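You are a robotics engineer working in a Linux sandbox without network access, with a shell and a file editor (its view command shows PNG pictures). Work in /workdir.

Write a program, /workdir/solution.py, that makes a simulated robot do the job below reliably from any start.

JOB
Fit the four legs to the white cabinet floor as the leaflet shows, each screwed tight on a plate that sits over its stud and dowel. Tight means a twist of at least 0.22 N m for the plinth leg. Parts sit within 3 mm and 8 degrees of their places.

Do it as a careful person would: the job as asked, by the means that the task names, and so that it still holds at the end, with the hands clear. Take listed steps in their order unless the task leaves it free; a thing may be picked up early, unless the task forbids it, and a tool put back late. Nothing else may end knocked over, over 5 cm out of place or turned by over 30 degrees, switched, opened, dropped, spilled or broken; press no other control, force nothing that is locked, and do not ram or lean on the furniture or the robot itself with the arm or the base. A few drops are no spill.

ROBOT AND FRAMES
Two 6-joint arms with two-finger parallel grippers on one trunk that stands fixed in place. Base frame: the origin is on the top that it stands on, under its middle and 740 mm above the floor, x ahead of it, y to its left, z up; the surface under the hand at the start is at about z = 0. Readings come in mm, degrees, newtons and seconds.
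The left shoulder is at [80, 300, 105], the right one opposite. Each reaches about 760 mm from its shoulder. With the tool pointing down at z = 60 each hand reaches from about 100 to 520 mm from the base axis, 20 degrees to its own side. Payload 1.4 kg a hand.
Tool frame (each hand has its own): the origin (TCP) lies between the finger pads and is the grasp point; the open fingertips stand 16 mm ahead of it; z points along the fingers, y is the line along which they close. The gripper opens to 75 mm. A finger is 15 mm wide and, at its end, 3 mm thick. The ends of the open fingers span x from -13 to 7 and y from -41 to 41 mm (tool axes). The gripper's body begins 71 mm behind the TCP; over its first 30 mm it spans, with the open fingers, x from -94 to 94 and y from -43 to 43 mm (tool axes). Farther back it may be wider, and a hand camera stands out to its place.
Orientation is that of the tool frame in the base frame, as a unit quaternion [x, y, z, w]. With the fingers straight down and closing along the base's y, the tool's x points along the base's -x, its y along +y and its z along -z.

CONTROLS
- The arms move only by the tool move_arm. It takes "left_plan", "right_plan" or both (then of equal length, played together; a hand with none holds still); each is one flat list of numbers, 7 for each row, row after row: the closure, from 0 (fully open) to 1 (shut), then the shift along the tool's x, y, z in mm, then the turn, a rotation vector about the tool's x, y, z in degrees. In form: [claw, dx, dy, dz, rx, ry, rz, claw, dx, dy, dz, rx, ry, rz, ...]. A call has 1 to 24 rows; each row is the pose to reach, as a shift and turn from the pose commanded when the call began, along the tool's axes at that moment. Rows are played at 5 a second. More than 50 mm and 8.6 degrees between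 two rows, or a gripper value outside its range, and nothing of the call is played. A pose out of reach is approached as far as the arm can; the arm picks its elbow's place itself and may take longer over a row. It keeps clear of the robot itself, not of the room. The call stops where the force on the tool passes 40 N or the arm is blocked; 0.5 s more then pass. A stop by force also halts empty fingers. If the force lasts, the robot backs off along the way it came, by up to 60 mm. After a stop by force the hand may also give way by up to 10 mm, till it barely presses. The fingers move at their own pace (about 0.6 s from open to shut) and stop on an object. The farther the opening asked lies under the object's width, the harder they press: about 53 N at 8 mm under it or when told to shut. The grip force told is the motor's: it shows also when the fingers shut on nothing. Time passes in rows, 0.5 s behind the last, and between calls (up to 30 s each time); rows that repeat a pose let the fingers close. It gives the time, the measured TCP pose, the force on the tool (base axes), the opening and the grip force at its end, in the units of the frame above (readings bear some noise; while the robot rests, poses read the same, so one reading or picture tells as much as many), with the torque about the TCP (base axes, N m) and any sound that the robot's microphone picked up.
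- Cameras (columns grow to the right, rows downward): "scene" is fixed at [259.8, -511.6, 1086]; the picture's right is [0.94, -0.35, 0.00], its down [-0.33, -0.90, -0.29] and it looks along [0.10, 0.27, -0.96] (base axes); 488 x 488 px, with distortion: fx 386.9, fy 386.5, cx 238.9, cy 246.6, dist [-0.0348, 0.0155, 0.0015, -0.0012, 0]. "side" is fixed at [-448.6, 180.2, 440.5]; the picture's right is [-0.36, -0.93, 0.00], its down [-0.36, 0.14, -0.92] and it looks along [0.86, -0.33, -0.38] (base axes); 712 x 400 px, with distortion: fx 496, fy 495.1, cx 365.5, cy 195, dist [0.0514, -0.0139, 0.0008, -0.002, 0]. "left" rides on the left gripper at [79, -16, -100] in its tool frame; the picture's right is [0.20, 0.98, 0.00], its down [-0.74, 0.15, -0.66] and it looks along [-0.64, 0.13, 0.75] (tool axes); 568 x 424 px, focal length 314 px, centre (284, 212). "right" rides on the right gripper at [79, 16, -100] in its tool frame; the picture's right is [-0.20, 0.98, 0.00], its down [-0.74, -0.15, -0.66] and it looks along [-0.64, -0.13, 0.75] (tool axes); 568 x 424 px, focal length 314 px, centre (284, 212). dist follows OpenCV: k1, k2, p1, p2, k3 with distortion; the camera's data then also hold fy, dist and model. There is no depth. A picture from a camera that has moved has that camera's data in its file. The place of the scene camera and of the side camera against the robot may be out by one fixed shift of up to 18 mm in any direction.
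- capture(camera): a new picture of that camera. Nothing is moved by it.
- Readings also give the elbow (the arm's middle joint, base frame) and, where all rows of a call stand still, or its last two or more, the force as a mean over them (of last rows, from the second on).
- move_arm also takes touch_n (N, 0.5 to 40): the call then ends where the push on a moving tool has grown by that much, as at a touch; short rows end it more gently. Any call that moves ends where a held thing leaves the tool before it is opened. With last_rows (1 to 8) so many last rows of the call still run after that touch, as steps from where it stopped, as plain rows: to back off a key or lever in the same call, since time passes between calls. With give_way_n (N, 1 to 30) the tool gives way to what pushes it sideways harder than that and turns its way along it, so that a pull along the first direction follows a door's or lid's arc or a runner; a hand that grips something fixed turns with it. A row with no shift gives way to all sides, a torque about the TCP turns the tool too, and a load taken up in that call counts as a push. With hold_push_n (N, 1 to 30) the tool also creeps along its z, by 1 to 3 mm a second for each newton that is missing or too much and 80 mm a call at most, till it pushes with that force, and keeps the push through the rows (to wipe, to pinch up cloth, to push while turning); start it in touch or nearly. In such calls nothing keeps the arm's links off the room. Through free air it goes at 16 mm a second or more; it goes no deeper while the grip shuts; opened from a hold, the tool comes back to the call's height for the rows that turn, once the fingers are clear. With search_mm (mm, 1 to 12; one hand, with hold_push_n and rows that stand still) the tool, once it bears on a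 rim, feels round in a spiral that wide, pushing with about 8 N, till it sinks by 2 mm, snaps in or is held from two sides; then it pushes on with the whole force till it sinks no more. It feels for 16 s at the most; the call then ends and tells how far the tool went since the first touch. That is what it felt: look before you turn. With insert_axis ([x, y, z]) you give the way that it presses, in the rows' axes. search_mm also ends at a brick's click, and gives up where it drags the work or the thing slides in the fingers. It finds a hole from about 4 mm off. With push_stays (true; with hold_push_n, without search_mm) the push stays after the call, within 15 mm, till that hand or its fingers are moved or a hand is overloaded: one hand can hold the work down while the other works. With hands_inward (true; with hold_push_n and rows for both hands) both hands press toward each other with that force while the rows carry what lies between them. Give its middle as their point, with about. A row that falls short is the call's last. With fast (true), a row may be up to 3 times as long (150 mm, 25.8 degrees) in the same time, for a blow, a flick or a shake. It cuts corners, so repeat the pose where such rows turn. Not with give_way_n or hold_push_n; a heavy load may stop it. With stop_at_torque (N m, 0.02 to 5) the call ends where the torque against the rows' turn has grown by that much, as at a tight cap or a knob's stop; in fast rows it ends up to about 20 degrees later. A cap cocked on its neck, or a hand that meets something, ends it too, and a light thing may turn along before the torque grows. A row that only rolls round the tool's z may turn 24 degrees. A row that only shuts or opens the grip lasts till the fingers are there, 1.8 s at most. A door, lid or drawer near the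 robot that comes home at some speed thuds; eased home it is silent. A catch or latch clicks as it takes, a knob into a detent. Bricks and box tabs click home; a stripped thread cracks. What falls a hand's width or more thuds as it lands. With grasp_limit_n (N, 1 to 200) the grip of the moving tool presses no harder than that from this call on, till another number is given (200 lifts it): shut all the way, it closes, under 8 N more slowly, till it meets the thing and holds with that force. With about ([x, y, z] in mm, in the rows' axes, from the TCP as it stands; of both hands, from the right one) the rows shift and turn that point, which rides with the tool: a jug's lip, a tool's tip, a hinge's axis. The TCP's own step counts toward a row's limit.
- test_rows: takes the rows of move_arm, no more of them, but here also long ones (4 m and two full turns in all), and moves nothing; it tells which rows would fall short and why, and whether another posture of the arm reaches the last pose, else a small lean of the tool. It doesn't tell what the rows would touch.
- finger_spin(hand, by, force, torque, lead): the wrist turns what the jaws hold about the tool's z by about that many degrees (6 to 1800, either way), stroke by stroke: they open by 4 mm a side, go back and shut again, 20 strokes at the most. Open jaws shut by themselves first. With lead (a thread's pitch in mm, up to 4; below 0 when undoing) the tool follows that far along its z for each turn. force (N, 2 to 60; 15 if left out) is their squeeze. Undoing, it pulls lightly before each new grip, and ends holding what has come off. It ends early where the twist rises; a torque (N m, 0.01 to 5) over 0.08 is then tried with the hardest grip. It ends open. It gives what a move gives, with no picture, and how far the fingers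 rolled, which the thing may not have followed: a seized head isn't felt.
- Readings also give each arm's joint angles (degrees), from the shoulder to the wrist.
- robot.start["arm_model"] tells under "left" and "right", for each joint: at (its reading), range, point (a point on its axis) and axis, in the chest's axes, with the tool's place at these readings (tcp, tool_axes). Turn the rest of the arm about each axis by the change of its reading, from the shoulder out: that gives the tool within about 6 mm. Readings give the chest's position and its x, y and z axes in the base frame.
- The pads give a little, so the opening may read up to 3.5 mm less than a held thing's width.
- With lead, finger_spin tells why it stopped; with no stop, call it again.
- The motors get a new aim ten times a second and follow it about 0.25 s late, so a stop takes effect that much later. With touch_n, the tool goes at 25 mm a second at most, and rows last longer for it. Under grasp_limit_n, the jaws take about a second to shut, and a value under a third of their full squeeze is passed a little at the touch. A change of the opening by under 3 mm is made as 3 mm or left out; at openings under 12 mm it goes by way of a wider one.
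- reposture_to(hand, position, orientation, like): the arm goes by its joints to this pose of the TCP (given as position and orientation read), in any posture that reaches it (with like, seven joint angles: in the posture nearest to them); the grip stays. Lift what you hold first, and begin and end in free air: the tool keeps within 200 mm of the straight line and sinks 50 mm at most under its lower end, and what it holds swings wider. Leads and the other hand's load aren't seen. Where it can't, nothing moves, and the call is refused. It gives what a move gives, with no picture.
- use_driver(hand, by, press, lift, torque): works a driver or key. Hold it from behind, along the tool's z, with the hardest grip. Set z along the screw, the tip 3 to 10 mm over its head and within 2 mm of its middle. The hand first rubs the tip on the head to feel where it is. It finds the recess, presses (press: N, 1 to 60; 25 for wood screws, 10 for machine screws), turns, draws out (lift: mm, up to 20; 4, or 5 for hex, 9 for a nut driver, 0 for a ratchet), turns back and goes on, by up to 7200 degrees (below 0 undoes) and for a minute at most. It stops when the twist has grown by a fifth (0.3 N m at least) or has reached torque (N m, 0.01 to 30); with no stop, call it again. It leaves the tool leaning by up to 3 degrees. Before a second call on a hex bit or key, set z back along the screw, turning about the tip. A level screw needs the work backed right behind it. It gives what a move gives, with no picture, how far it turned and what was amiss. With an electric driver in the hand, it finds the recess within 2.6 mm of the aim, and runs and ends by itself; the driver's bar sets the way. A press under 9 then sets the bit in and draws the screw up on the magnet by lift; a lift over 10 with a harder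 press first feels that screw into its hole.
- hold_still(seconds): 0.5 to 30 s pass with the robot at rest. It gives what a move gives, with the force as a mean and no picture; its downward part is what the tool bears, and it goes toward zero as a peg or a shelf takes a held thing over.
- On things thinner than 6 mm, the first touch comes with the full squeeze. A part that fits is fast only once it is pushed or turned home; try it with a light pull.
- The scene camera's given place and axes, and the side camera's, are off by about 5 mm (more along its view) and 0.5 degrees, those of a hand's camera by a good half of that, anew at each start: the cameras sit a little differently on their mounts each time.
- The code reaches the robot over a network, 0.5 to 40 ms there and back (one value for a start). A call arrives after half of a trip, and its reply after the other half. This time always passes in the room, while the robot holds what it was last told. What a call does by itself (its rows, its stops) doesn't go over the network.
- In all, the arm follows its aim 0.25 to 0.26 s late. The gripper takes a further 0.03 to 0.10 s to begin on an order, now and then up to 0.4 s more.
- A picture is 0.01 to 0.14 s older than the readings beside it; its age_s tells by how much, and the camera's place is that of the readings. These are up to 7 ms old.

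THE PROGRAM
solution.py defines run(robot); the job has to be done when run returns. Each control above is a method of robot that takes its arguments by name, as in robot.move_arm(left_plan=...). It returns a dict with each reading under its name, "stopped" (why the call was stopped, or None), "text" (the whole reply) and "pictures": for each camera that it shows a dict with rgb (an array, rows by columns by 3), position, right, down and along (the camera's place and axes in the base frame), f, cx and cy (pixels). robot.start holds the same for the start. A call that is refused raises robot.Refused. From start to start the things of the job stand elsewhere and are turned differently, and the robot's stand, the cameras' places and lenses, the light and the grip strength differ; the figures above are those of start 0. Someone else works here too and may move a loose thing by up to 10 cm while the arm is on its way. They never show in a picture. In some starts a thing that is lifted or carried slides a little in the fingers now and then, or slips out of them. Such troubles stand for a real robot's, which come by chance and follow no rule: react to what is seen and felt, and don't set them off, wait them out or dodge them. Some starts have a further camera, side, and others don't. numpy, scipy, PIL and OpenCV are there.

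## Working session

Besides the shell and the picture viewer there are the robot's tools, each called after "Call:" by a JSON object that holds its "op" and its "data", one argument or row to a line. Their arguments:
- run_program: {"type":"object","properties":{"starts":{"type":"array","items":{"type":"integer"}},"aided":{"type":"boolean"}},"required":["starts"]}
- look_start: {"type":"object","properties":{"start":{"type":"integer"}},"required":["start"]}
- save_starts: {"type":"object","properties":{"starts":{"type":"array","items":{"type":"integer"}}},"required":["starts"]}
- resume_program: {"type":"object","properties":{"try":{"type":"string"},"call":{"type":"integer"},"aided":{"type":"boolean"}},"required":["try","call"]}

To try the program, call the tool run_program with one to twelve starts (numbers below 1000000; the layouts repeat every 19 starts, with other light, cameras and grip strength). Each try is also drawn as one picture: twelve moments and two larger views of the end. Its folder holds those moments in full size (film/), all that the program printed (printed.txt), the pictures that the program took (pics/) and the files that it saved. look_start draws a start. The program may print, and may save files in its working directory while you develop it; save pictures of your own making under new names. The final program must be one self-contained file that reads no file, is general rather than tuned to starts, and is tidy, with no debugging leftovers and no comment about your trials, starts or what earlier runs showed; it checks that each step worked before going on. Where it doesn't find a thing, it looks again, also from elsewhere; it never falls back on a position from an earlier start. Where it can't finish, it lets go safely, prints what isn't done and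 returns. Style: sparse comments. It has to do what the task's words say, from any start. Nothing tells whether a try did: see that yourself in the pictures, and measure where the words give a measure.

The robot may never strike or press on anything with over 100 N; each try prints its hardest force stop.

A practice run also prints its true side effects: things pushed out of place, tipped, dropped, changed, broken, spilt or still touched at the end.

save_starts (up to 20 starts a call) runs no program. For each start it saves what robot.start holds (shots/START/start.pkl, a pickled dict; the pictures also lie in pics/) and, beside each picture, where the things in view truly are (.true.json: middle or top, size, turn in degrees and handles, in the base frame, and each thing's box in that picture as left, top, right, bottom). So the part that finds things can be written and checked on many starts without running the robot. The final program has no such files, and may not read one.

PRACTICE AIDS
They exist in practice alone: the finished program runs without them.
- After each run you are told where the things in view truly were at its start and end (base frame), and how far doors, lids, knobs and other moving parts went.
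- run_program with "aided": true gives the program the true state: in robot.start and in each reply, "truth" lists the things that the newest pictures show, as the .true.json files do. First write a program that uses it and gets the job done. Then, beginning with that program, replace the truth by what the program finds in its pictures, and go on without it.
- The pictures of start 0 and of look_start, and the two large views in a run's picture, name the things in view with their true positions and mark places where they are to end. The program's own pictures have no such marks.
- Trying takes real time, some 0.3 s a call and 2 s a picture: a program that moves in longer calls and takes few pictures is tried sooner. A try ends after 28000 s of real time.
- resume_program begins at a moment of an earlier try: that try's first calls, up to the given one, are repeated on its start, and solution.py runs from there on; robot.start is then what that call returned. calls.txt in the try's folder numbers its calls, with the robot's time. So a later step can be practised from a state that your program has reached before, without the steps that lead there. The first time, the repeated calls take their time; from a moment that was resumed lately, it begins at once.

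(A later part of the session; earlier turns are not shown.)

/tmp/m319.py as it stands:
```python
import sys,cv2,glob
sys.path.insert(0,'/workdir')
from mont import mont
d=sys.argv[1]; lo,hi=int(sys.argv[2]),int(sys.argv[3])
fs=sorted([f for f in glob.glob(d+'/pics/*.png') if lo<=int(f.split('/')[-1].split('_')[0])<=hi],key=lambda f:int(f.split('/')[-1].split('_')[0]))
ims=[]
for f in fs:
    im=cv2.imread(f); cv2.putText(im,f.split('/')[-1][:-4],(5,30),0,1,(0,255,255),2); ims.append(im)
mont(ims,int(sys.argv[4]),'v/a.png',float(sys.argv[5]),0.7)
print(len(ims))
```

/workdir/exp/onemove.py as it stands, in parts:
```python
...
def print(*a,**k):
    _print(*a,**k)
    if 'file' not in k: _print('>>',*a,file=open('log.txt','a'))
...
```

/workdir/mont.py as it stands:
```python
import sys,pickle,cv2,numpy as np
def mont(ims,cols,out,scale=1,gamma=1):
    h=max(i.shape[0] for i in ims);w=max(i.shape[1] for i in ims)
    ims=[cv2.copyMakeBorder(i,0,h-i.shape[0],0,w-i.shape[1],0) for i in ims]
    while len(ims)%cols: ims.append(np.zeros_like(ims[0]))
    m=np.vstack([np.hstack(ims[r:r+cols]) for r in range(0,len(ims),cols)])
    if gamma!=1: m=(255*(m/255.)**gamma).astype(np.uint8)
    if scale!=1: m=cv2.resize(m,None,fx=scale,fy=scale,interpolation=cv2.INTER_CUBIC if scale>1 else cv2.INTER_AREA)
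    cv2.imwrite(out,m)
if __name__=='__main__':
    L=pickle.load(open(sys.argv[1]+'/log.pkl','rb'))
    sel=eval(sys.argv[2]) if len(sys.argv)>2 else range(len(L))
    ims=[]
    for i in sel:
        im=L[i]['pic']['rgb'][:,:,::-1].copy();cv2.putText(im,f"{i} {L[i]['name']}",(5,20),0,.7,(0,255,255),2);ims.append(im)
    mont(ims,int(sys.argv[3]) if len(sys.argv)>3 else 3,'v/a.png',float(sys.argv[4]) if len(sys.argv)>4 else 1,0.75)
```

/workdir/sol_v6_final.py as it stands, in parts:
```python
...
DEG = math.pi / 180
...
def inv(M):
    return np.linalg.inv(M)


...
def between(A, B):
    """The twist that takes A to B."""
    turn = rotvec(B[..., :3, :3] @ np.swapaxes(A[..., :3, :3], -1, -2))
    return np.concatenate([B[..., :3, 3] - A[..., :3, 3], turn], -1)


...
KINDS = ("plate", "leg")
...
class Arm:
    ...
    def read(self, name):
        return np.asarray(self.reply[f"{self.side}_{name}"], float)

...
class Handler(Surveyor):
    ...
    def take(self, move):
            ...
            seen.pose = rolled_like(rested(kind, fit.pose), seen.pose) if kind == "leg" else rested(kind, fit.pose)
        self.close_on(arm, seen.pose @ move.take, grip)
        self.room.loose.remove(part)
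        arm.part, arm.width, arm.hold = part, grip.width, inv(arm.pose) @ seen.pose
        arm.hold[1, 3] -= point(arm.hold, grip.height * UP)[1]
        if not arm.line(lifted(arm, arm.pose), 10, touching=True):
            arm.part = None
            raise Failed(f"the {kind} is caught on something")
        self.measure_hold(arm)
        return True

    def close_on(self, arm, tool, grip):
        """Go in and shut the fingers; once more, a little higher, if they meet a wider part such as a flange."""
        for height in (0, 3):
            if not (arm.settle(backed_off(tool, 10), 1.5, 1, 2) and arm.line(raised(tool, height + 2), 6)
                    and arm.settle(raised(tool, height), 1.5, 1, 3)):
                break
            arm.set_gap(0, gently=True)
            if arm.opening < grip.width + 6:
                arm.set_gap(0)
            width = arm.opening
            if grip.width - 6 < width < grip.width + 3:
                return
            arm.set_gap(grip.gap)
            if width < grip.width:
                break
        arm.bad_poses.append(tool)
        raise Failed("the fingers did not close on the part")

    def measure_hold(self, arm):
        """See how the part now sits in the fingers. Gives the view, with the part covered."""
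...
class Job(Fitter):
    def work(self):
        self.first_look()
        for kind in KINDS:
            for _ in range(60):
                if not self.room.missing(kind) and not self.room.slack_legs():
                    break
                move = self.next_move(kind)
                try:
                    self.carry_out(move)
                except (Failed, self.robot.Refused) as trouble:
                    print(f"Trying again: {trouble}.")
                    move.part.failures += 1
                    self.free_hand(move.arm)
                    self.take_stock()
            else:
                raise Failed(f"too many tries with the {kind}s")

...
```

View /workdir/v/a.png

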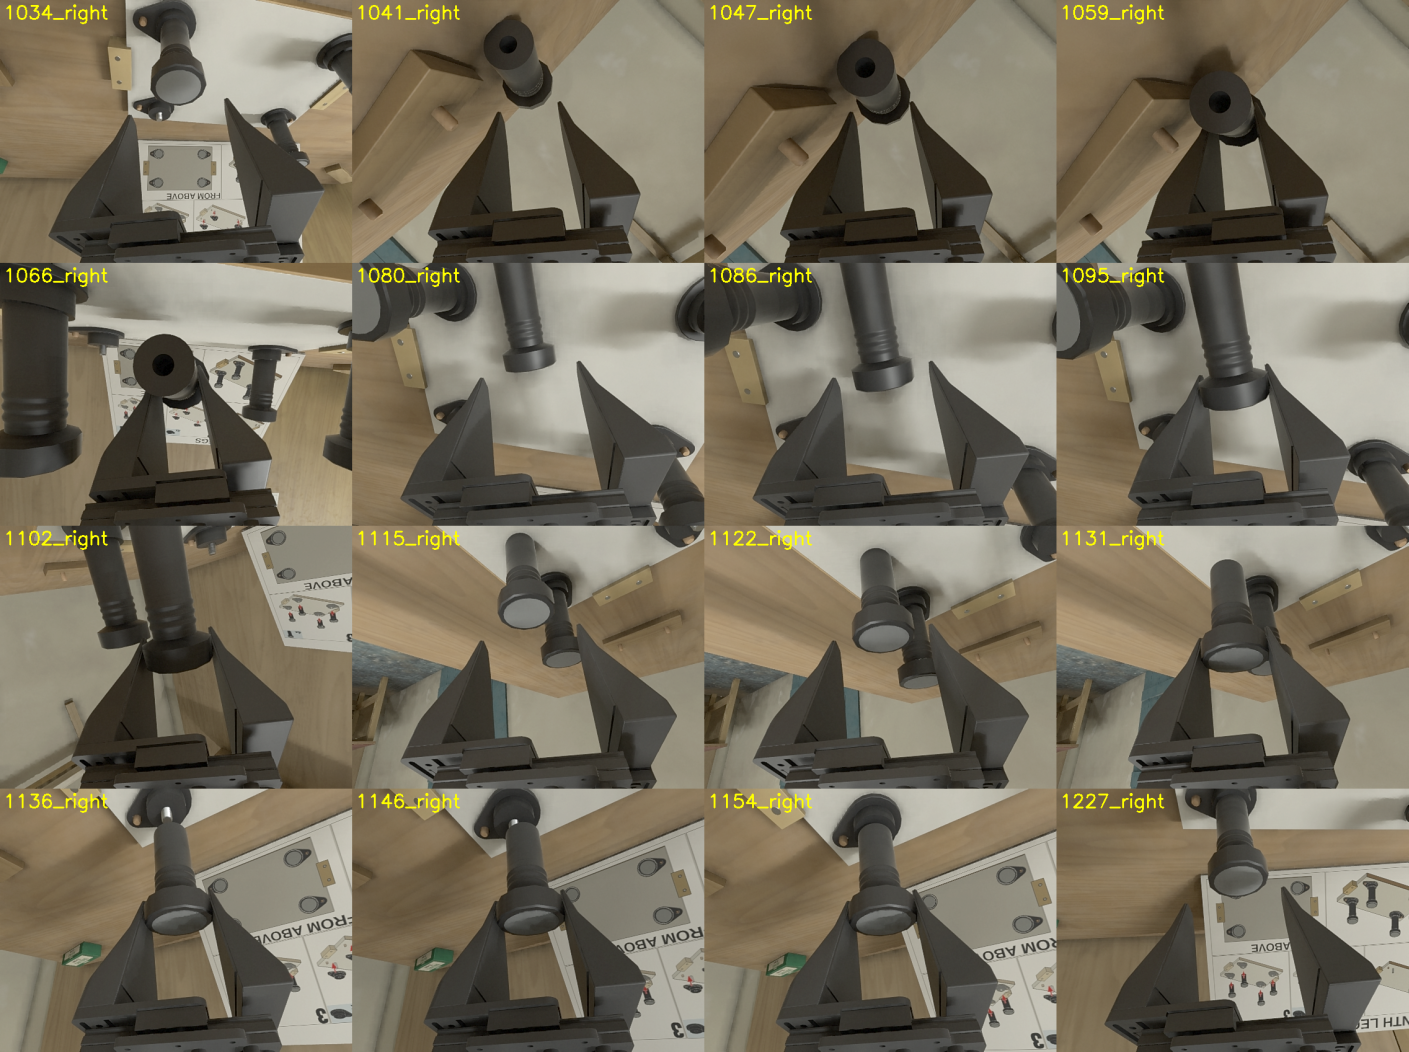

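```bash
cd /workdir && python3 /tmp/m319.py runs/045_start319 61 345 6 0.46
```

```text
33
```

View /workdir/v/a.png

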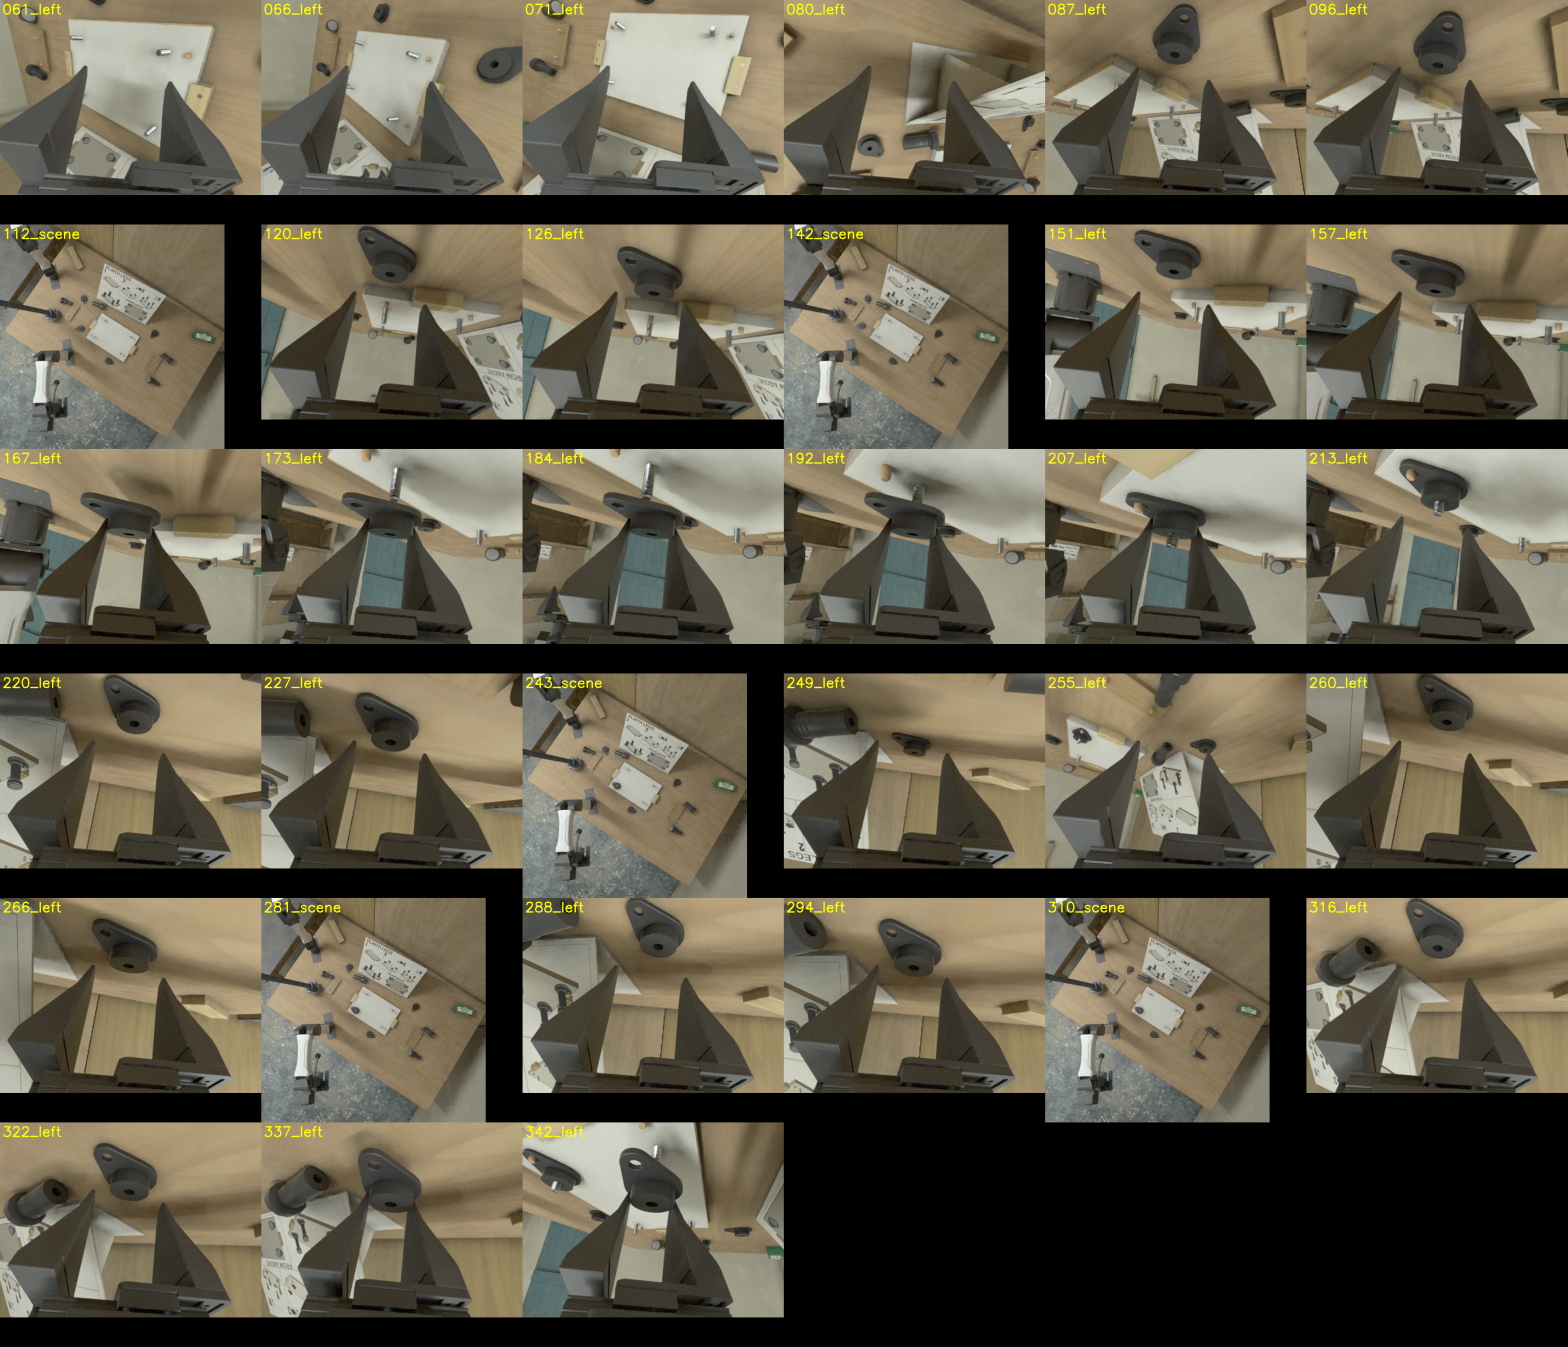

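```bash
cd /workdir && sed -n 80,140p runs/045_start319/calls.txt | tr '\n' ';'; echo; sed -n 205,330p runs/045_start319/calls.txt | tr '\n' ';' | sed 's/ s move_arm//g'; echo; grep -n "failures\|bad_poses" solution.py; grep -n "def set_gap" -A22 solution.py; grep -n "class Grip" -A40 solution.py | head -80
```

```text
80 116.3 s move_arm;81 117.0 s move_arm;82 118.0 s move_arm;83 118.7 s move_arm;84 121.5 s move_arm;85 122.2 s move_arm;86 123.1 s move_arm;87 124.1 s move_arm;88 125.4 s move_arm;89 125.9 s test_rows;90 128.8 s move_arm;91 132.6 s move_arm;92 134.9 s move_arm;93 134.9 s capture;94 136.8 s test_rows;95 139.3 s move_arm;96 144.7 s move_arm;97 146.6 s move_arm;98 147.9 s move_arm;99 149.0 s hold_still;100 149.0 s capture;101 149.3 s test_rows;102 149.3 s test_rows;103 150.1 s move_arm;104 150.8 s move_arm;105 151.8 s hold_still;106 151.9 s capture;107 152.7 s move_arm;108 153.6 s move_arm;109 154.4 s move_arm;110 158.9 s move_arm;111 159.7 s move_arm;112 161.0 s move_arm;113 161.9 s move_arm;114 163.3 s move_arm;115 163.6 s test_rows;116 165.6 s move_arm;117 170.1 s move_arm;118 172.3 s move_arm;119 172.3 s capture;120 174.1 s test_rows;121 176.2 s move_arm;122 181.7 s move_arm;123 182.6 s move_arm;124 184.5 s move_arm;125 185.7 s move_arm;126 186.7 s hold_still;127 186.7 s capture;128 187.0 s test_rows;129 187.0 s test_rows;130 188.0 s move_arm;131 188.8 s move_arm;132 189.8 s hold_still;133 189.9 s capture;134 190.7 s move_arm;135 191.4 s move_arm;136 192.4 s move_arm;137 193.1 s move_arm;138 195.4 s move_arm;139 196.7 s move_arm;140 198.0 s move_arm;
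205 261.6;206 262.6;207 263.9;208 264.1 s test_rows;209 266.2;210 270.6;211 272.1;212 272.1 s capture;213 273.4 s test_rows;214 275.5;215 279.3;216 280.6;217 281.6 s hold_still;218 281.7 s capture;219 282.9 s test_rows;220 285.0;221 287.4;222 288.4 s hold_still;223 288.4 s capture;224 289.2 s test_rows;225 292.5;226 293.6;227 294.7 s hold_still;228 294.7 s capture;229 295.0 s test_rows;230 295.0 s test_rows;231 296.0;232 296.7;233 297.7 s hold_still;234 297.8 s capture;235 298.6;236 299.3;237 300.3;238 301.0;239 305.4;240 306.1;241 307.2;242 308.2;243 309.5;244 309.8 s test_rows;245 311.9;246 315.6;247 317.4;248 317.4 s capture;249 318.9 s test_rows;250 320.6;251 324.7;252 326.3;253 327.4;254 328.4 s hold_still;255 328.5 s capture;256 329.1 s test_rows;257 329.1 s test_rows;258 329.9;259 330.6;260 331.6 s hold_still;261 331.6 s capture;262 332.5;263 333.2;264 334.2;265 334.9;266 339.2;267 340.0;268 341.1;269 342.1;270 343.4;271 343.6 s test_rows;272 345.5;273 349.8;274 351.8;275 351.8 s capture;276 353.2 s test_rows;277 355.4;278 358.7;279 359.9;280 360.9 s hold_still;281 360.9 s capture;282 361.8 s test_rows;283 361.8 s test_rows;284 362.6;285 363.3;286 364.3 s hold_still;287 364.4 s capture;288 365.2;289 366.1;290 366.9;291 368.4;292 369.3;293 370.1;294 370.8;295 371.6;296 372.3;297 374.8;298 375.6;299 376.9;300 377.9 s hold_still;301 378.0 s capture;302 378.4 s test_rows;303 383.1;304 384.5;305 385.5 s hold_still;306 385.5 s capture;307 386.5;308 387.3;309 388.0;310 388.8;311 390.0;312 391.1;313 392.3;314 393.4;315 394.5;316 395.6 s hold_still;317 395.6 s capture;318 396.4;319 397.2;320 397.9;321 399.1;322 400.2;323 401.2 s hold_still;324 401.3 s capture;325 402.5;326 403.6;327 404.6;328 405.3;329 406.4;330 407.6;
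529:    failures: int = 0
713:        self.bad_poses = []
1090:        arm.bad_poses.append(forward(arm.base, q))
1335:              for bad in arm.bad_poses]
1516:            return (min(ease, 4) + norm(part.middle - self.room.board[:3, 3]) / 150 + 2 * part.failures - 6 * on_board
1583:            arm.bad_poses.append(backed_off(arm.pose, -BACK_OFF))
1616:            arm.bad_poses.append(tool)
1619:            arm.bad_poses.append(tool)
1652:        arm.bad_poses.append(tool)
1824:        move.arm.part, move.part.pose, move.part.failures = None, move.target, 0
1833:            arm.bad_poses.append(leg.pose @ move.take)
1834:            if leg.failures > 1:
1908:                    move.part.failures += 1
846:    def set_gap(self, gap, gently=False):
847-        self.gap = gap
848-        self.send(np.eye(4)[None], grasp_limit_n=15 if gently else 200)
849-
850-    # seeing
851-
852-    def look(self):
853-        self.reply = self.robot.hold_still(seconds=0.5)
854-        return self.view_of(self.robot.capture(camera=self.side)["pictures"][self.side])
855-
856-    def view_of(self, picture):
857-        view = View(picture, self.pose @ self.mount)
858-        view.cover(self.hand_solids(), 5 if self.finger_sightings else 16)
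859-        return view
860-
861-    def sight_fingers(self, view):
862-        """Learn the camera's mount from the fingertips' outline."""
863-        tips = View(view.picture, self.mount)
864-        tips.covered[265:] = 1
865-        shape = Shape(finger_solids(self.opening)[:4])
866-        fit = tips.fit(shape, np.eye(4), spread(4, 0.3), (16, 10, 6, 3, 2, 2))
867-        if fit.match > 0.7:
868-            self.finger_sightings.append((inv(self.mount) @ fit.pose, whitener(fit, 0, spread(0.7, 2))))
1273:class Grip:
1274-    """The tool leans by tilt, and the pads meet the part's axis at this height, so deep ahead of the TCP."""
1275-    tilt: float
1276-    height: float
1277-    depth: float
1278-    width: float
1279-    gap: float
1280-    cost: float
1281-
1282-    def __post_init__(self):
1283-        R = spin(1, math.pi - self.tilt)
1284-        self.pose = frame(R, self.height * UP - R @ (-1, 0, self.depth))
1285-
1286-
1287-def clears_foot(grip):
1288-    foot = part_blocks(Part("leg", np.eye(4)))[1:]
1289-    hand = carried(grip.pose, hand_balls("left", grip.width + 1))
1290-    return gaps_to(hand if grip.width < FOOT_WIDTH else hand[28:], foot).min() > 3
1291-
1292-
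1293-USUAL_GRIPS = {
1294-    "plate": [Grip(t, 7 + 6 * (math.cos(t) + abs(math.sin(t))), 9, BOSS_WIDTH, 62, 0.6 * abs(t))
1295-              for t in np.array([0, 10, 20, 30, 38, 43, 46, 49, -10, -20, -30]) * DEG],
1296-    "leg": [Grip(t, FOOT_AT, 4, FOOT_WIDTH, 70, 0.3 * (t < 0))
1297-            for t in np.array([0, 8, 16, 24, 32, 40, 47, 54, 61, 68, 82, 97, 110, 120,
1298-                               -8, -16, -45, -52, -60, -68, -82, -97, -110]) * DEG]}
1299-# For a leg that lies far off or close to something: with the fingertips, or by the tube.
1300-SPARE_GRIPS = list(filter(clears_foot, (
1301-    Grip(t, height, depth, width, width + room, cost) for t in np.arange(-130, 147, 2) * DEG if abs(t) > 25 * DEG
1302-    for height, depth, width, room, cost in (
1303-        (FOOT_AT, 10, FOOT_WIDTH, 16, 1.0), (38, 6, TUBE_WIDTH, 18, 0.6), (50, 10.5, TUBE_WIDTH, 13, 1.4),
1304-        (32, 10.5, TUBE_WIDTH, 13, 1.5), (14, 10.5, TUBE_WIDTH, 13, 1.8)))))
1305-# For a plate that lies upside down.
1306-FLANGE_GRIPS = [Grip(math.pi + t, 2, 7, FLANGE_WIDTH, 70, 0) for t in np.array([-28, 30, 40, 44, 48]) * DEG]
1307-TURNS, FINE_TURNS = np.arange(24) * 15 * DEG, np.arange(120) * 3 * DEG
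1308-LIFT, BACK_OFF = 38.0, 45.0
1309-STEP_COST = 3.0
1310-BENT_ELBOW = 52 * DEG     # with a straighter elbow the joints' friction reads as a large force
1311-
1312-
1313-def backed_off(M, distance):
```

```bash
cd /workdir && cat > solution.py <<'E'
def run(robot):
    s = robot.start
    print(s["text"][:900])
    robot.capture(camera="left")
    r = robot.move_arm(left_plan=[1,0,0,0,0,0,0], grasp_limit_n=15)
    print("again gently", r["left_opening"], r["left_grasp_force"])
    r = robot.move_arm(left_plan=[1,0,0,0,0,0,0], grasp_limit_n=200)
    print("full", r["left_opening"], r["left_grasp_force"])
    robot.capture(camera="left")
E
sed -n 780,848p sol_v6_final.py; grep -n "BOSS_WIDTH\|FLANGE_WIDTH" sol_v6_final.py | head -5
```

```text
    def solids(self):
        links = solids_of(np.r_[[np.r_[self.base - 85 * UP, 45]], self.balls(self.q)[-10:]])
        hand = solids_of(carried(self.pose, hand_balls(self.side, self.opening)[-5:]))
        return ([np.r_[a, b] for a, b in zip(links, links[1:])] + [np.vstack(hand[:2]), np.vstack(hand[2:])]
                + self.hand_solids() + [self.base + grid((-38, 38), (-102, 102), (-105, -101))])

    # moving

    def play(self, poses, touching=False, **options):
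        """Go through the poses. In free air the rows count from the measured pose, which makes up for what
        the soft arm trails by; in touch they count from the last aim, so that no push builds up."""
        poses = forward(SHOULDER[self.side], self.as_read(self.solve(np.array(poses))))
        if not touching:
            self.commanded = self.read_pose
        rows = np.vstack([stages_between(a, b, 48, 8.3) for a, b in zip([self.commanded, *poses], poses)])
        for i in range(0, len(rows), 24):
            self.send(inv(self.commanded) @ rows[i:i + 24], **options)
            self.commanded = self.read_pose if self.reply["stopped"] else rows[i:i + 24][-1]
            if self.part and self.opening < self.width - 9:
                raise Dropped(f"the {self.part.kind} slipped out of the {self.side} hand")
            if self.reply["stopped"]:
                return False
        return True

    def rows(self, steps):
        claws = np.full(len(steps), np.clip(1 - self.gap / 75.6, 0, 1))
        return {f"{self.side}_plan": np.c_[claws, steps[:, :3, 3], rotvec(steps[:, :3, :3]) / DEG].ravel().tolist()}

    def may_pass(self, corners, strictly=False):
        """Whether the robot lets the arm go through these joint angles. It keeps its distance from itself
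        by its readings; strictly, the true angles must pass as well."""
        q = np.vstack([np.linspace(a, b, 24 // (len(corners) - 1) + 1)[1:] for a, b in zip(corners, corners[1:])])
        for way in [self.as_read(q)] + [q] * strictly:
            text = self.robot.test_rows(**self.rows(inv(self.read_pose) @ forward(SHOULDER[self.side], way)))["text"]
            if "would meet" in text:
                return False
        return True

    def send(self, steps, **options):
        self.reply = self.robot.move_arm(**self.rows(steps), **options)

    def line(self, M, step=20.0, **options):
        return self.play(stages_between(self.aim if options.get("touching") else self.pose, M, step, 6), **options)

    def follow(self, goal):
        """Go straight to these joint angles, starting and ending slowly."""
        q = np.linspace(self.q, goal, 300)
        poses = forward(self.base, q)
        steps = between(poses[:-1], poses[1:])
        shares = [norm(steps[:, :3]) / (25 if self.part else 42), norm(steps[:, 3:]) / (7 * DEG),
                  np.abs(np.diff(q[:, 1:3], axis=0)).max(1) / (4 * DEG)]
        run = np.r_[0, np.cumsum(np.max(shares, 0))]
        rows = np.arange(1, math.ceil(run[-1]) + 3)
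        marks = np.cumsum(np.minimum(1, 0.34 * np.minimum(rows, rows[::-1])))
        return self.play(poses[np.minimum(np.searchsorted(run, marks * run[-1] / marks[-1]), len(poses) - 1)])

    def settle(self, M, mm=0.8, degrees=0.6, tries=6):
        for _ in range(tries):
            off = between(self.pose, M)
            if norm(off[:3]) < mm and norm(off[3:]) < degrees * DEG:
                break
            if not self.line(M):
                return False
        return norm(between(self.pose, M)[:3]) < 4 * mm + 2

    def set_gap(self, gap, gently=False):
        self.gap = gap
        self.send(np.eye(4)[None], grasp_limit_n=15 if gently else 200)
163:BOSS_WIDTH, FLANGE_WIDTH, FOOT_WIDTH, TUBE_WIDTH = 38.0, 52.0, 48.0, 30.0
1294:    "plate": [Grip(t, 7 + 6 * (math.cos(t) + abs(math.sin(t))), 9, BOSS_WIDTH, 62, 0.6 * abs(t))
1306:FLANGE_GRIPS = [Grip(math.pi + t, 2, 7, FLANGE_WIDTH, 70, 0) for t in np.array([-28, 30, 40, 44, 48]) * DEG]
```

Call:
{"op": "resume_program", "data": {
  "try": "045_start319",
  "call": 110
}}

```text
start 319: the program ran to its end; ended at 160 s after 4 calls; force stops 0; side effects: leg plate is still touched; picture: runs/046_start319/film.png
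truly, at the start (base frame, mm): leg plate middle [159.0, -140.0, 9.0], turned 174.0 degrees; leg plate middle [256.0, 70.0, 9.0], turned -85.0 degrees; leg plate middle [344.0, -430.0, 9.0], turned -38.0 degrees; leg plate middle [715.0, -301.0, 9.0], turned -141.0 degrees; plinth leg middle [349.0, 3.0, 20.0], turned 72.0 degrees; plinth leg middle [124.0, 75.0, 20.0], turned 39.0 degrees; plinth leg middle [627.0, -641.0, 20.0], turned -111.0 degrees; plinth leg middle [764.0, -494.0, 20.0], turned 53.0 degrees; pine offcut middle [255.0, 410.0, 10.0], turned -76.0 degrees; leaflet middle [570.0, -6.0, 133.0], turned -41.0 degrees; leg stand middle [146.0, -4.0, 13.0], turned -46.0 degrees
truly, at the end (base frame, mm): leg plate middle [163.0, -116.0, 9.0], turned 167.0 degrees; leg plate middle [256.0, 70.0, 9.0], turned -85.0 degrees; leg plate middle [344.0, -430.0, 9.0], turned -38.0 degrees; leg plate middle [715.0, -301.0, 9.0], turned -141.0 degrees; plinth leg middle [349.0, 3.0, 20.0], turned 72.0 degrees; plinth leg middle [124.0, 75.0, 20.0], turned 39.0 degrees; plinth leg middle [627.0, -641.0, 20.0], turned -111.0 degrees; plinth leg middle [764.0, -494.0, 20.0], turned 53.0 degrees; leg stand middle [146.0, -4.0, 13.0], turned -46.0 degrees; leaflet middle [570.0, -6.0, 133.0], turned -41.0 degrees
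t: 158.9
left_position: [190.5, -139.5, 24.3]
left_orientation: [0.4, 0.857, -0.143, 0.292]
left_ft_force: [-0.7, -0.5, 0.7]
left_mean force: [-0.02, -0.12, 0.14]
left_torque: [0.01, -0.02, -0.04]
left_opening: 0.0
left_grasp_force: 21.1
left_joint angles: [77.0, 23.3, 0.0, 104.9, 16.8, 105.5, 22.1]
left_elbow: [88.0, 178.9, 348.1]
right_position: [12.1, -579.5, 234.9]
right_orientation: [0.754, 0.635, -0.13, 0.109]
right_ft_force: [-0.7, 1.1, -0.1]
right_mean force: [0.21, -0.09, -0.04]
right_torque: [-0.02, 0.02, 0.0]
right_opening: 75.0
right_grasp_force: 0.1
right_joint angles: [-99.7, -0.8, 0.0, 79.5, 81.8, 90.0, 0.1]
right_elbow: [56.9, -316.0, 368.8]
left joints allow a turn about the tool's z of: [140.0, -90.0]
chest position: [0.1, -0.1, 105.1]
chest axes: [[1.0, 0.0, 0.0], [0.0, 1.0, 0.0], [0.0, 0.0, 1.0]]
again gently 0.0 21.6
full 0.0 20.8
```

```bash
cd /workdir && cp sol_v6_final.py solution.py && ls runs/046_start319/pics && python3 - <<'E'
import cv2,glob,sys
sys.path.insert(0,'/workdir')
from mont import mont
fs=['runs/045_start319/pics/126_left.png']+sorted(glob.glob('runs/046_start319/pics/*left.png'))
print(fs)
mont([cv2.imread(f) for f in fs],2,'v/a.png',1.2,0.7)
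E
```

```text
136_left.json
136_left.png
139_left.json
139_left.png
['runs/045_start319/pics/126_left.png', 'runs/046_start319/pics/136_left.png', 'runs/046_start319/pics/139_left.png']
```

View /workdir/v/a.png

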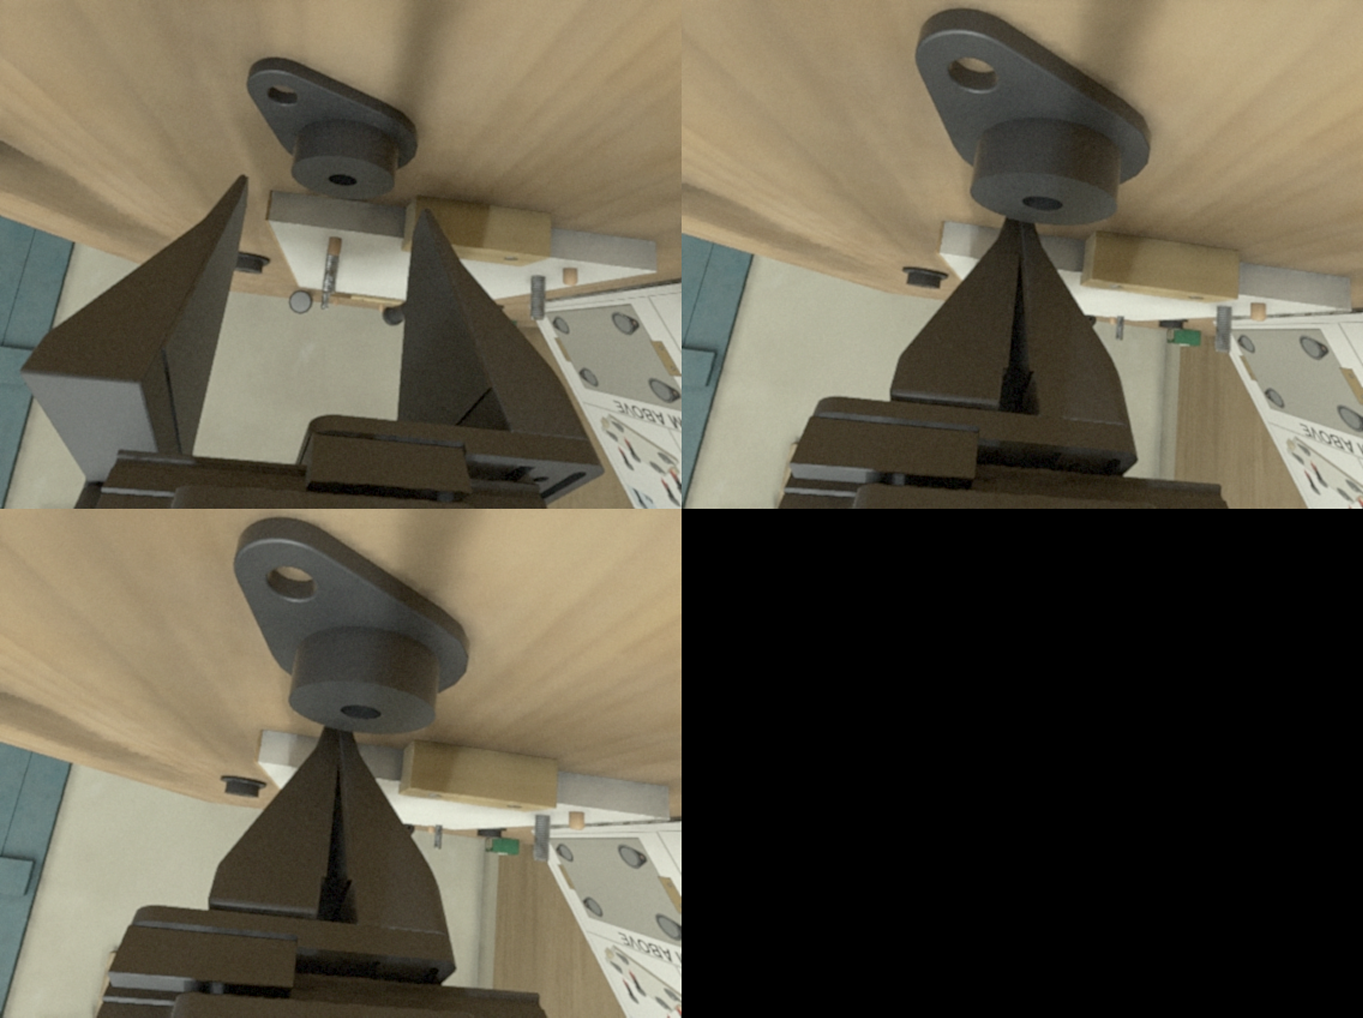

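```bash
cd /workdir && cp sol_v6_final.py /tmp/p.py && python3 - <<'E'
s=open('/tmp/p.py').read()
s=s.replace('''            width = arm.opening
            if grip.width - 6 < width < grip.width + 3:
                return
''','''            width = arm.opening
            print("CLOSE", arm.side, "tilt", round(grip.tilt/DEG), "h", height, "width", round(width,1), "off(base)", np.round((arm.pose-tool)[:3,3],1),
                  "tool z", round(tool[2,3],1), "plate z", np.round((tool @ inv(grip.pose))[2,3],1), "mount", np.round(between(arm.mount0, arm.mount)*[1,1,1,1/DEG,1/DEG,1/DEG],1) if hasattr(arm,"mount0") else "")
            if grip.width - 6 < width < grip.width + 3:
                return
''')
s=s.replace('''        self.measure_hold(arm)
        return True
''','''        before = arm.hold
        self.measure_hold(arm)
        print("HOLD", np.round((inv(before) @ arm.hold)[:3,3],1), np.round(between(before, arm.hold)[3:]/DEG,1))
        return True
''')
s=s.replace('''        for kind in KINDS:
            for _ in range(60):''','''        for kind in ["plate"]:
            for _ in range(60):''')
open('solution.py','w').write(s)
E
sed -n 700,735p sol_v6_final.py; sed -n 861,900p sol_v6_final.py; grep -n "def finger_solids" -A22 sol_v6_final.py
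```

```text
    cov = inv(fit.information / 6 + np.diag(spread(50, 10) ** -2)) + lever @ np.diag(sigma ** 2) @ lever.T
    return np.linalg.cholesky(inv(cov)).T


class Arm:
    """Poses and joint angles are true ones here, as far as the arm's errors are known."""

    def __init__(self, robot, side):
        self.robot, self.side, self.reply = robot, side, robot.start
        self.errors, self.board_sightings, self.finger_sightings = ERROR_GUESS, [], []
        self.calibrated = False
        self.gap = FULL_OPENING
        self.part, self.hold, self.width = None, None, 0.0
        self.bad_poses = []
        self.nominal_mount = camera_mount(side)
        self.commanded = self.read_pose

    def read(self, name):
        return np.asarray(self.reply[f"{self.side}_{name}"], float)

    @property
    def read_pose(self):
        return frame(Rotation.from_quat(self.read("orientation")).as_matrix(), self.read("position"))

    @property
    def read_q(self):
        return inverse(SHOULDER[self.side], self.read_pose)

    @property
    def base(self):
        return SHOULDER[self.side] + self.errors[:3]

    @property
    def q(self):
        q = self.read_q
        return q + bend(self.errors, q)
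    def sight_fingers(self, view):
        """Learn the camera's mount from the fingertips' outline."""
        tips = View(view.picture, self.mount)
        tips.covered[265:] = 1
        shape = Shape(finger_solids(self.opening)[:4])
        fit = tips.fit(shape, np.eye(4), spread(4, 0.3), (16, 10, 6, 3, 2, 2))
        if fit.match > 0.7:
            self.finger_sightings.append((inv(self.mount) @ fit.pose, whitener(fit, 0, spread(0.7, 2))))
            self.reckon()

    def sight_board(self, view, fit, board):
        weights = whitener(fit, self.pose[:3, 3], spread(0.8, 0.25))
        self.board_sightings.append((self.read_q, inv(view.pose) @ fit.pose, weights, board))
        self.reckon()

    def misfits(self, errors):
        mount, out = moved(self.nominal_mount, errors[12:]), [(errors - ERROR_GUESS) / ERROR_SPREAD]
        if self.board_sightings:
            q, seen, weights, board = map(np.array, zip(*self.board_sightings))
            tool = forward(SHOULDER[self.side] + errors[:3], q + bend(errors, q))
            out.append((weights @ between(board, tool @ mount @ seen)[..., None]).ravel())
        if self.finger_sightings:
            seen, weights = map(np.array, zip(*self.finger_sightings))
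            out.append((weights @ between(np.eye(4), mount @ seen)[..., None]).ravel())
        return np.concatenate(out)

    def reckon(self):
        self.errors = least_squares(self.misfits, self.errors, x_scale=ERROR_SPREAD, loss="soft_l1", f_scale=2).x


# ---------------------------------------------------------------- keeping clear

CLUTTER = 28.0      # things lower than this are not looked for
TIP_BALLS = 14
SURE = 0.45         # what scores less in a picture is seldom a part
BENCH = np.array([(-420, -760), (490, 760)])     # its corners, seen from the board


def block(M, half, radius=0.0):
    """A box about M's origin, widened sideways by radius; a cylinder if it has no width of its own."""
260:def finger_solids(opening):
261-    """Three sections of each finger, tip first, in the tool's frame."""
262-    levels = [[(6.2, 0, 14.9), (6.2, 2.6, 14.9), (-5.4, 0, 14.9), (-5.4, 2.6, 14.9)],
263-              [(6.2, 0, -12.2), (6.2, 7.5, -12.2), (-27.6, 0, -12.2)],
264-              [(6.2, 0, -52), (6.2, 24.1, -52), (-54.9, 0, -52)],
265-              [(8, 0, -70), (8, 26, -70), (8, 26, -52), (-94, 0, -70), (-94, 26, -70)]]
266-    return [(np.array(levels[k] + levels[k + 1]) + (0, opening / 2, 0)) * (1, s, 1) for k in range(3) for s in (1, -1)]
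267-
268-
269-def hand_balls(side, opening):
270-    """The hand as balls (x, y, z, radius) in the tool's frame, fingertips first."""
271-    finger = np.array([(4, 1.3, 13, 2), (-3.5, 1.3, 13, 2), (3, 2.5, 2, 3), (-13, 1.5, 2, 3), (2, 4, -12, 4.5),
272-                       (-11, 2, -12, 4), (-24, 1, -12, 4), (-1, 7.5, -30, 8), (-18, 4, -30, 6), (-35, 2, -30, 5),
273-                       (-4, 13, -55, 13), (-28, 9, -57, 11), (-50, 5, -56, 8), (-70, 5, -65, 8), (-88, 5, -72, 8)])
274-    y = -18 if side == "left" else 18
275-    rest = [(-44, 0, -122, 36), (-44, 0, -165, 40), (87, y, -109, 19), (55, y * 0.7, -120, 12), (22, y * 0.3, -125, 14)]
276-    balls = np.r_[(finger[:, None] * [(1, 1, 1, 1), (1, -1, 1, 1)]).reshape(-1, 4),
277-                  grid((-78, -44, -8), (-28, 0, 28), [-86], [17]), rest]
278-    apart = np.zeros_like(balls)
279-    apart[:2 * len(finger), 1] = np.tile([0.5, -0.5], len(finger))
280-    return balls + np.multiply.outer(opening, apart)
281-
282-
```

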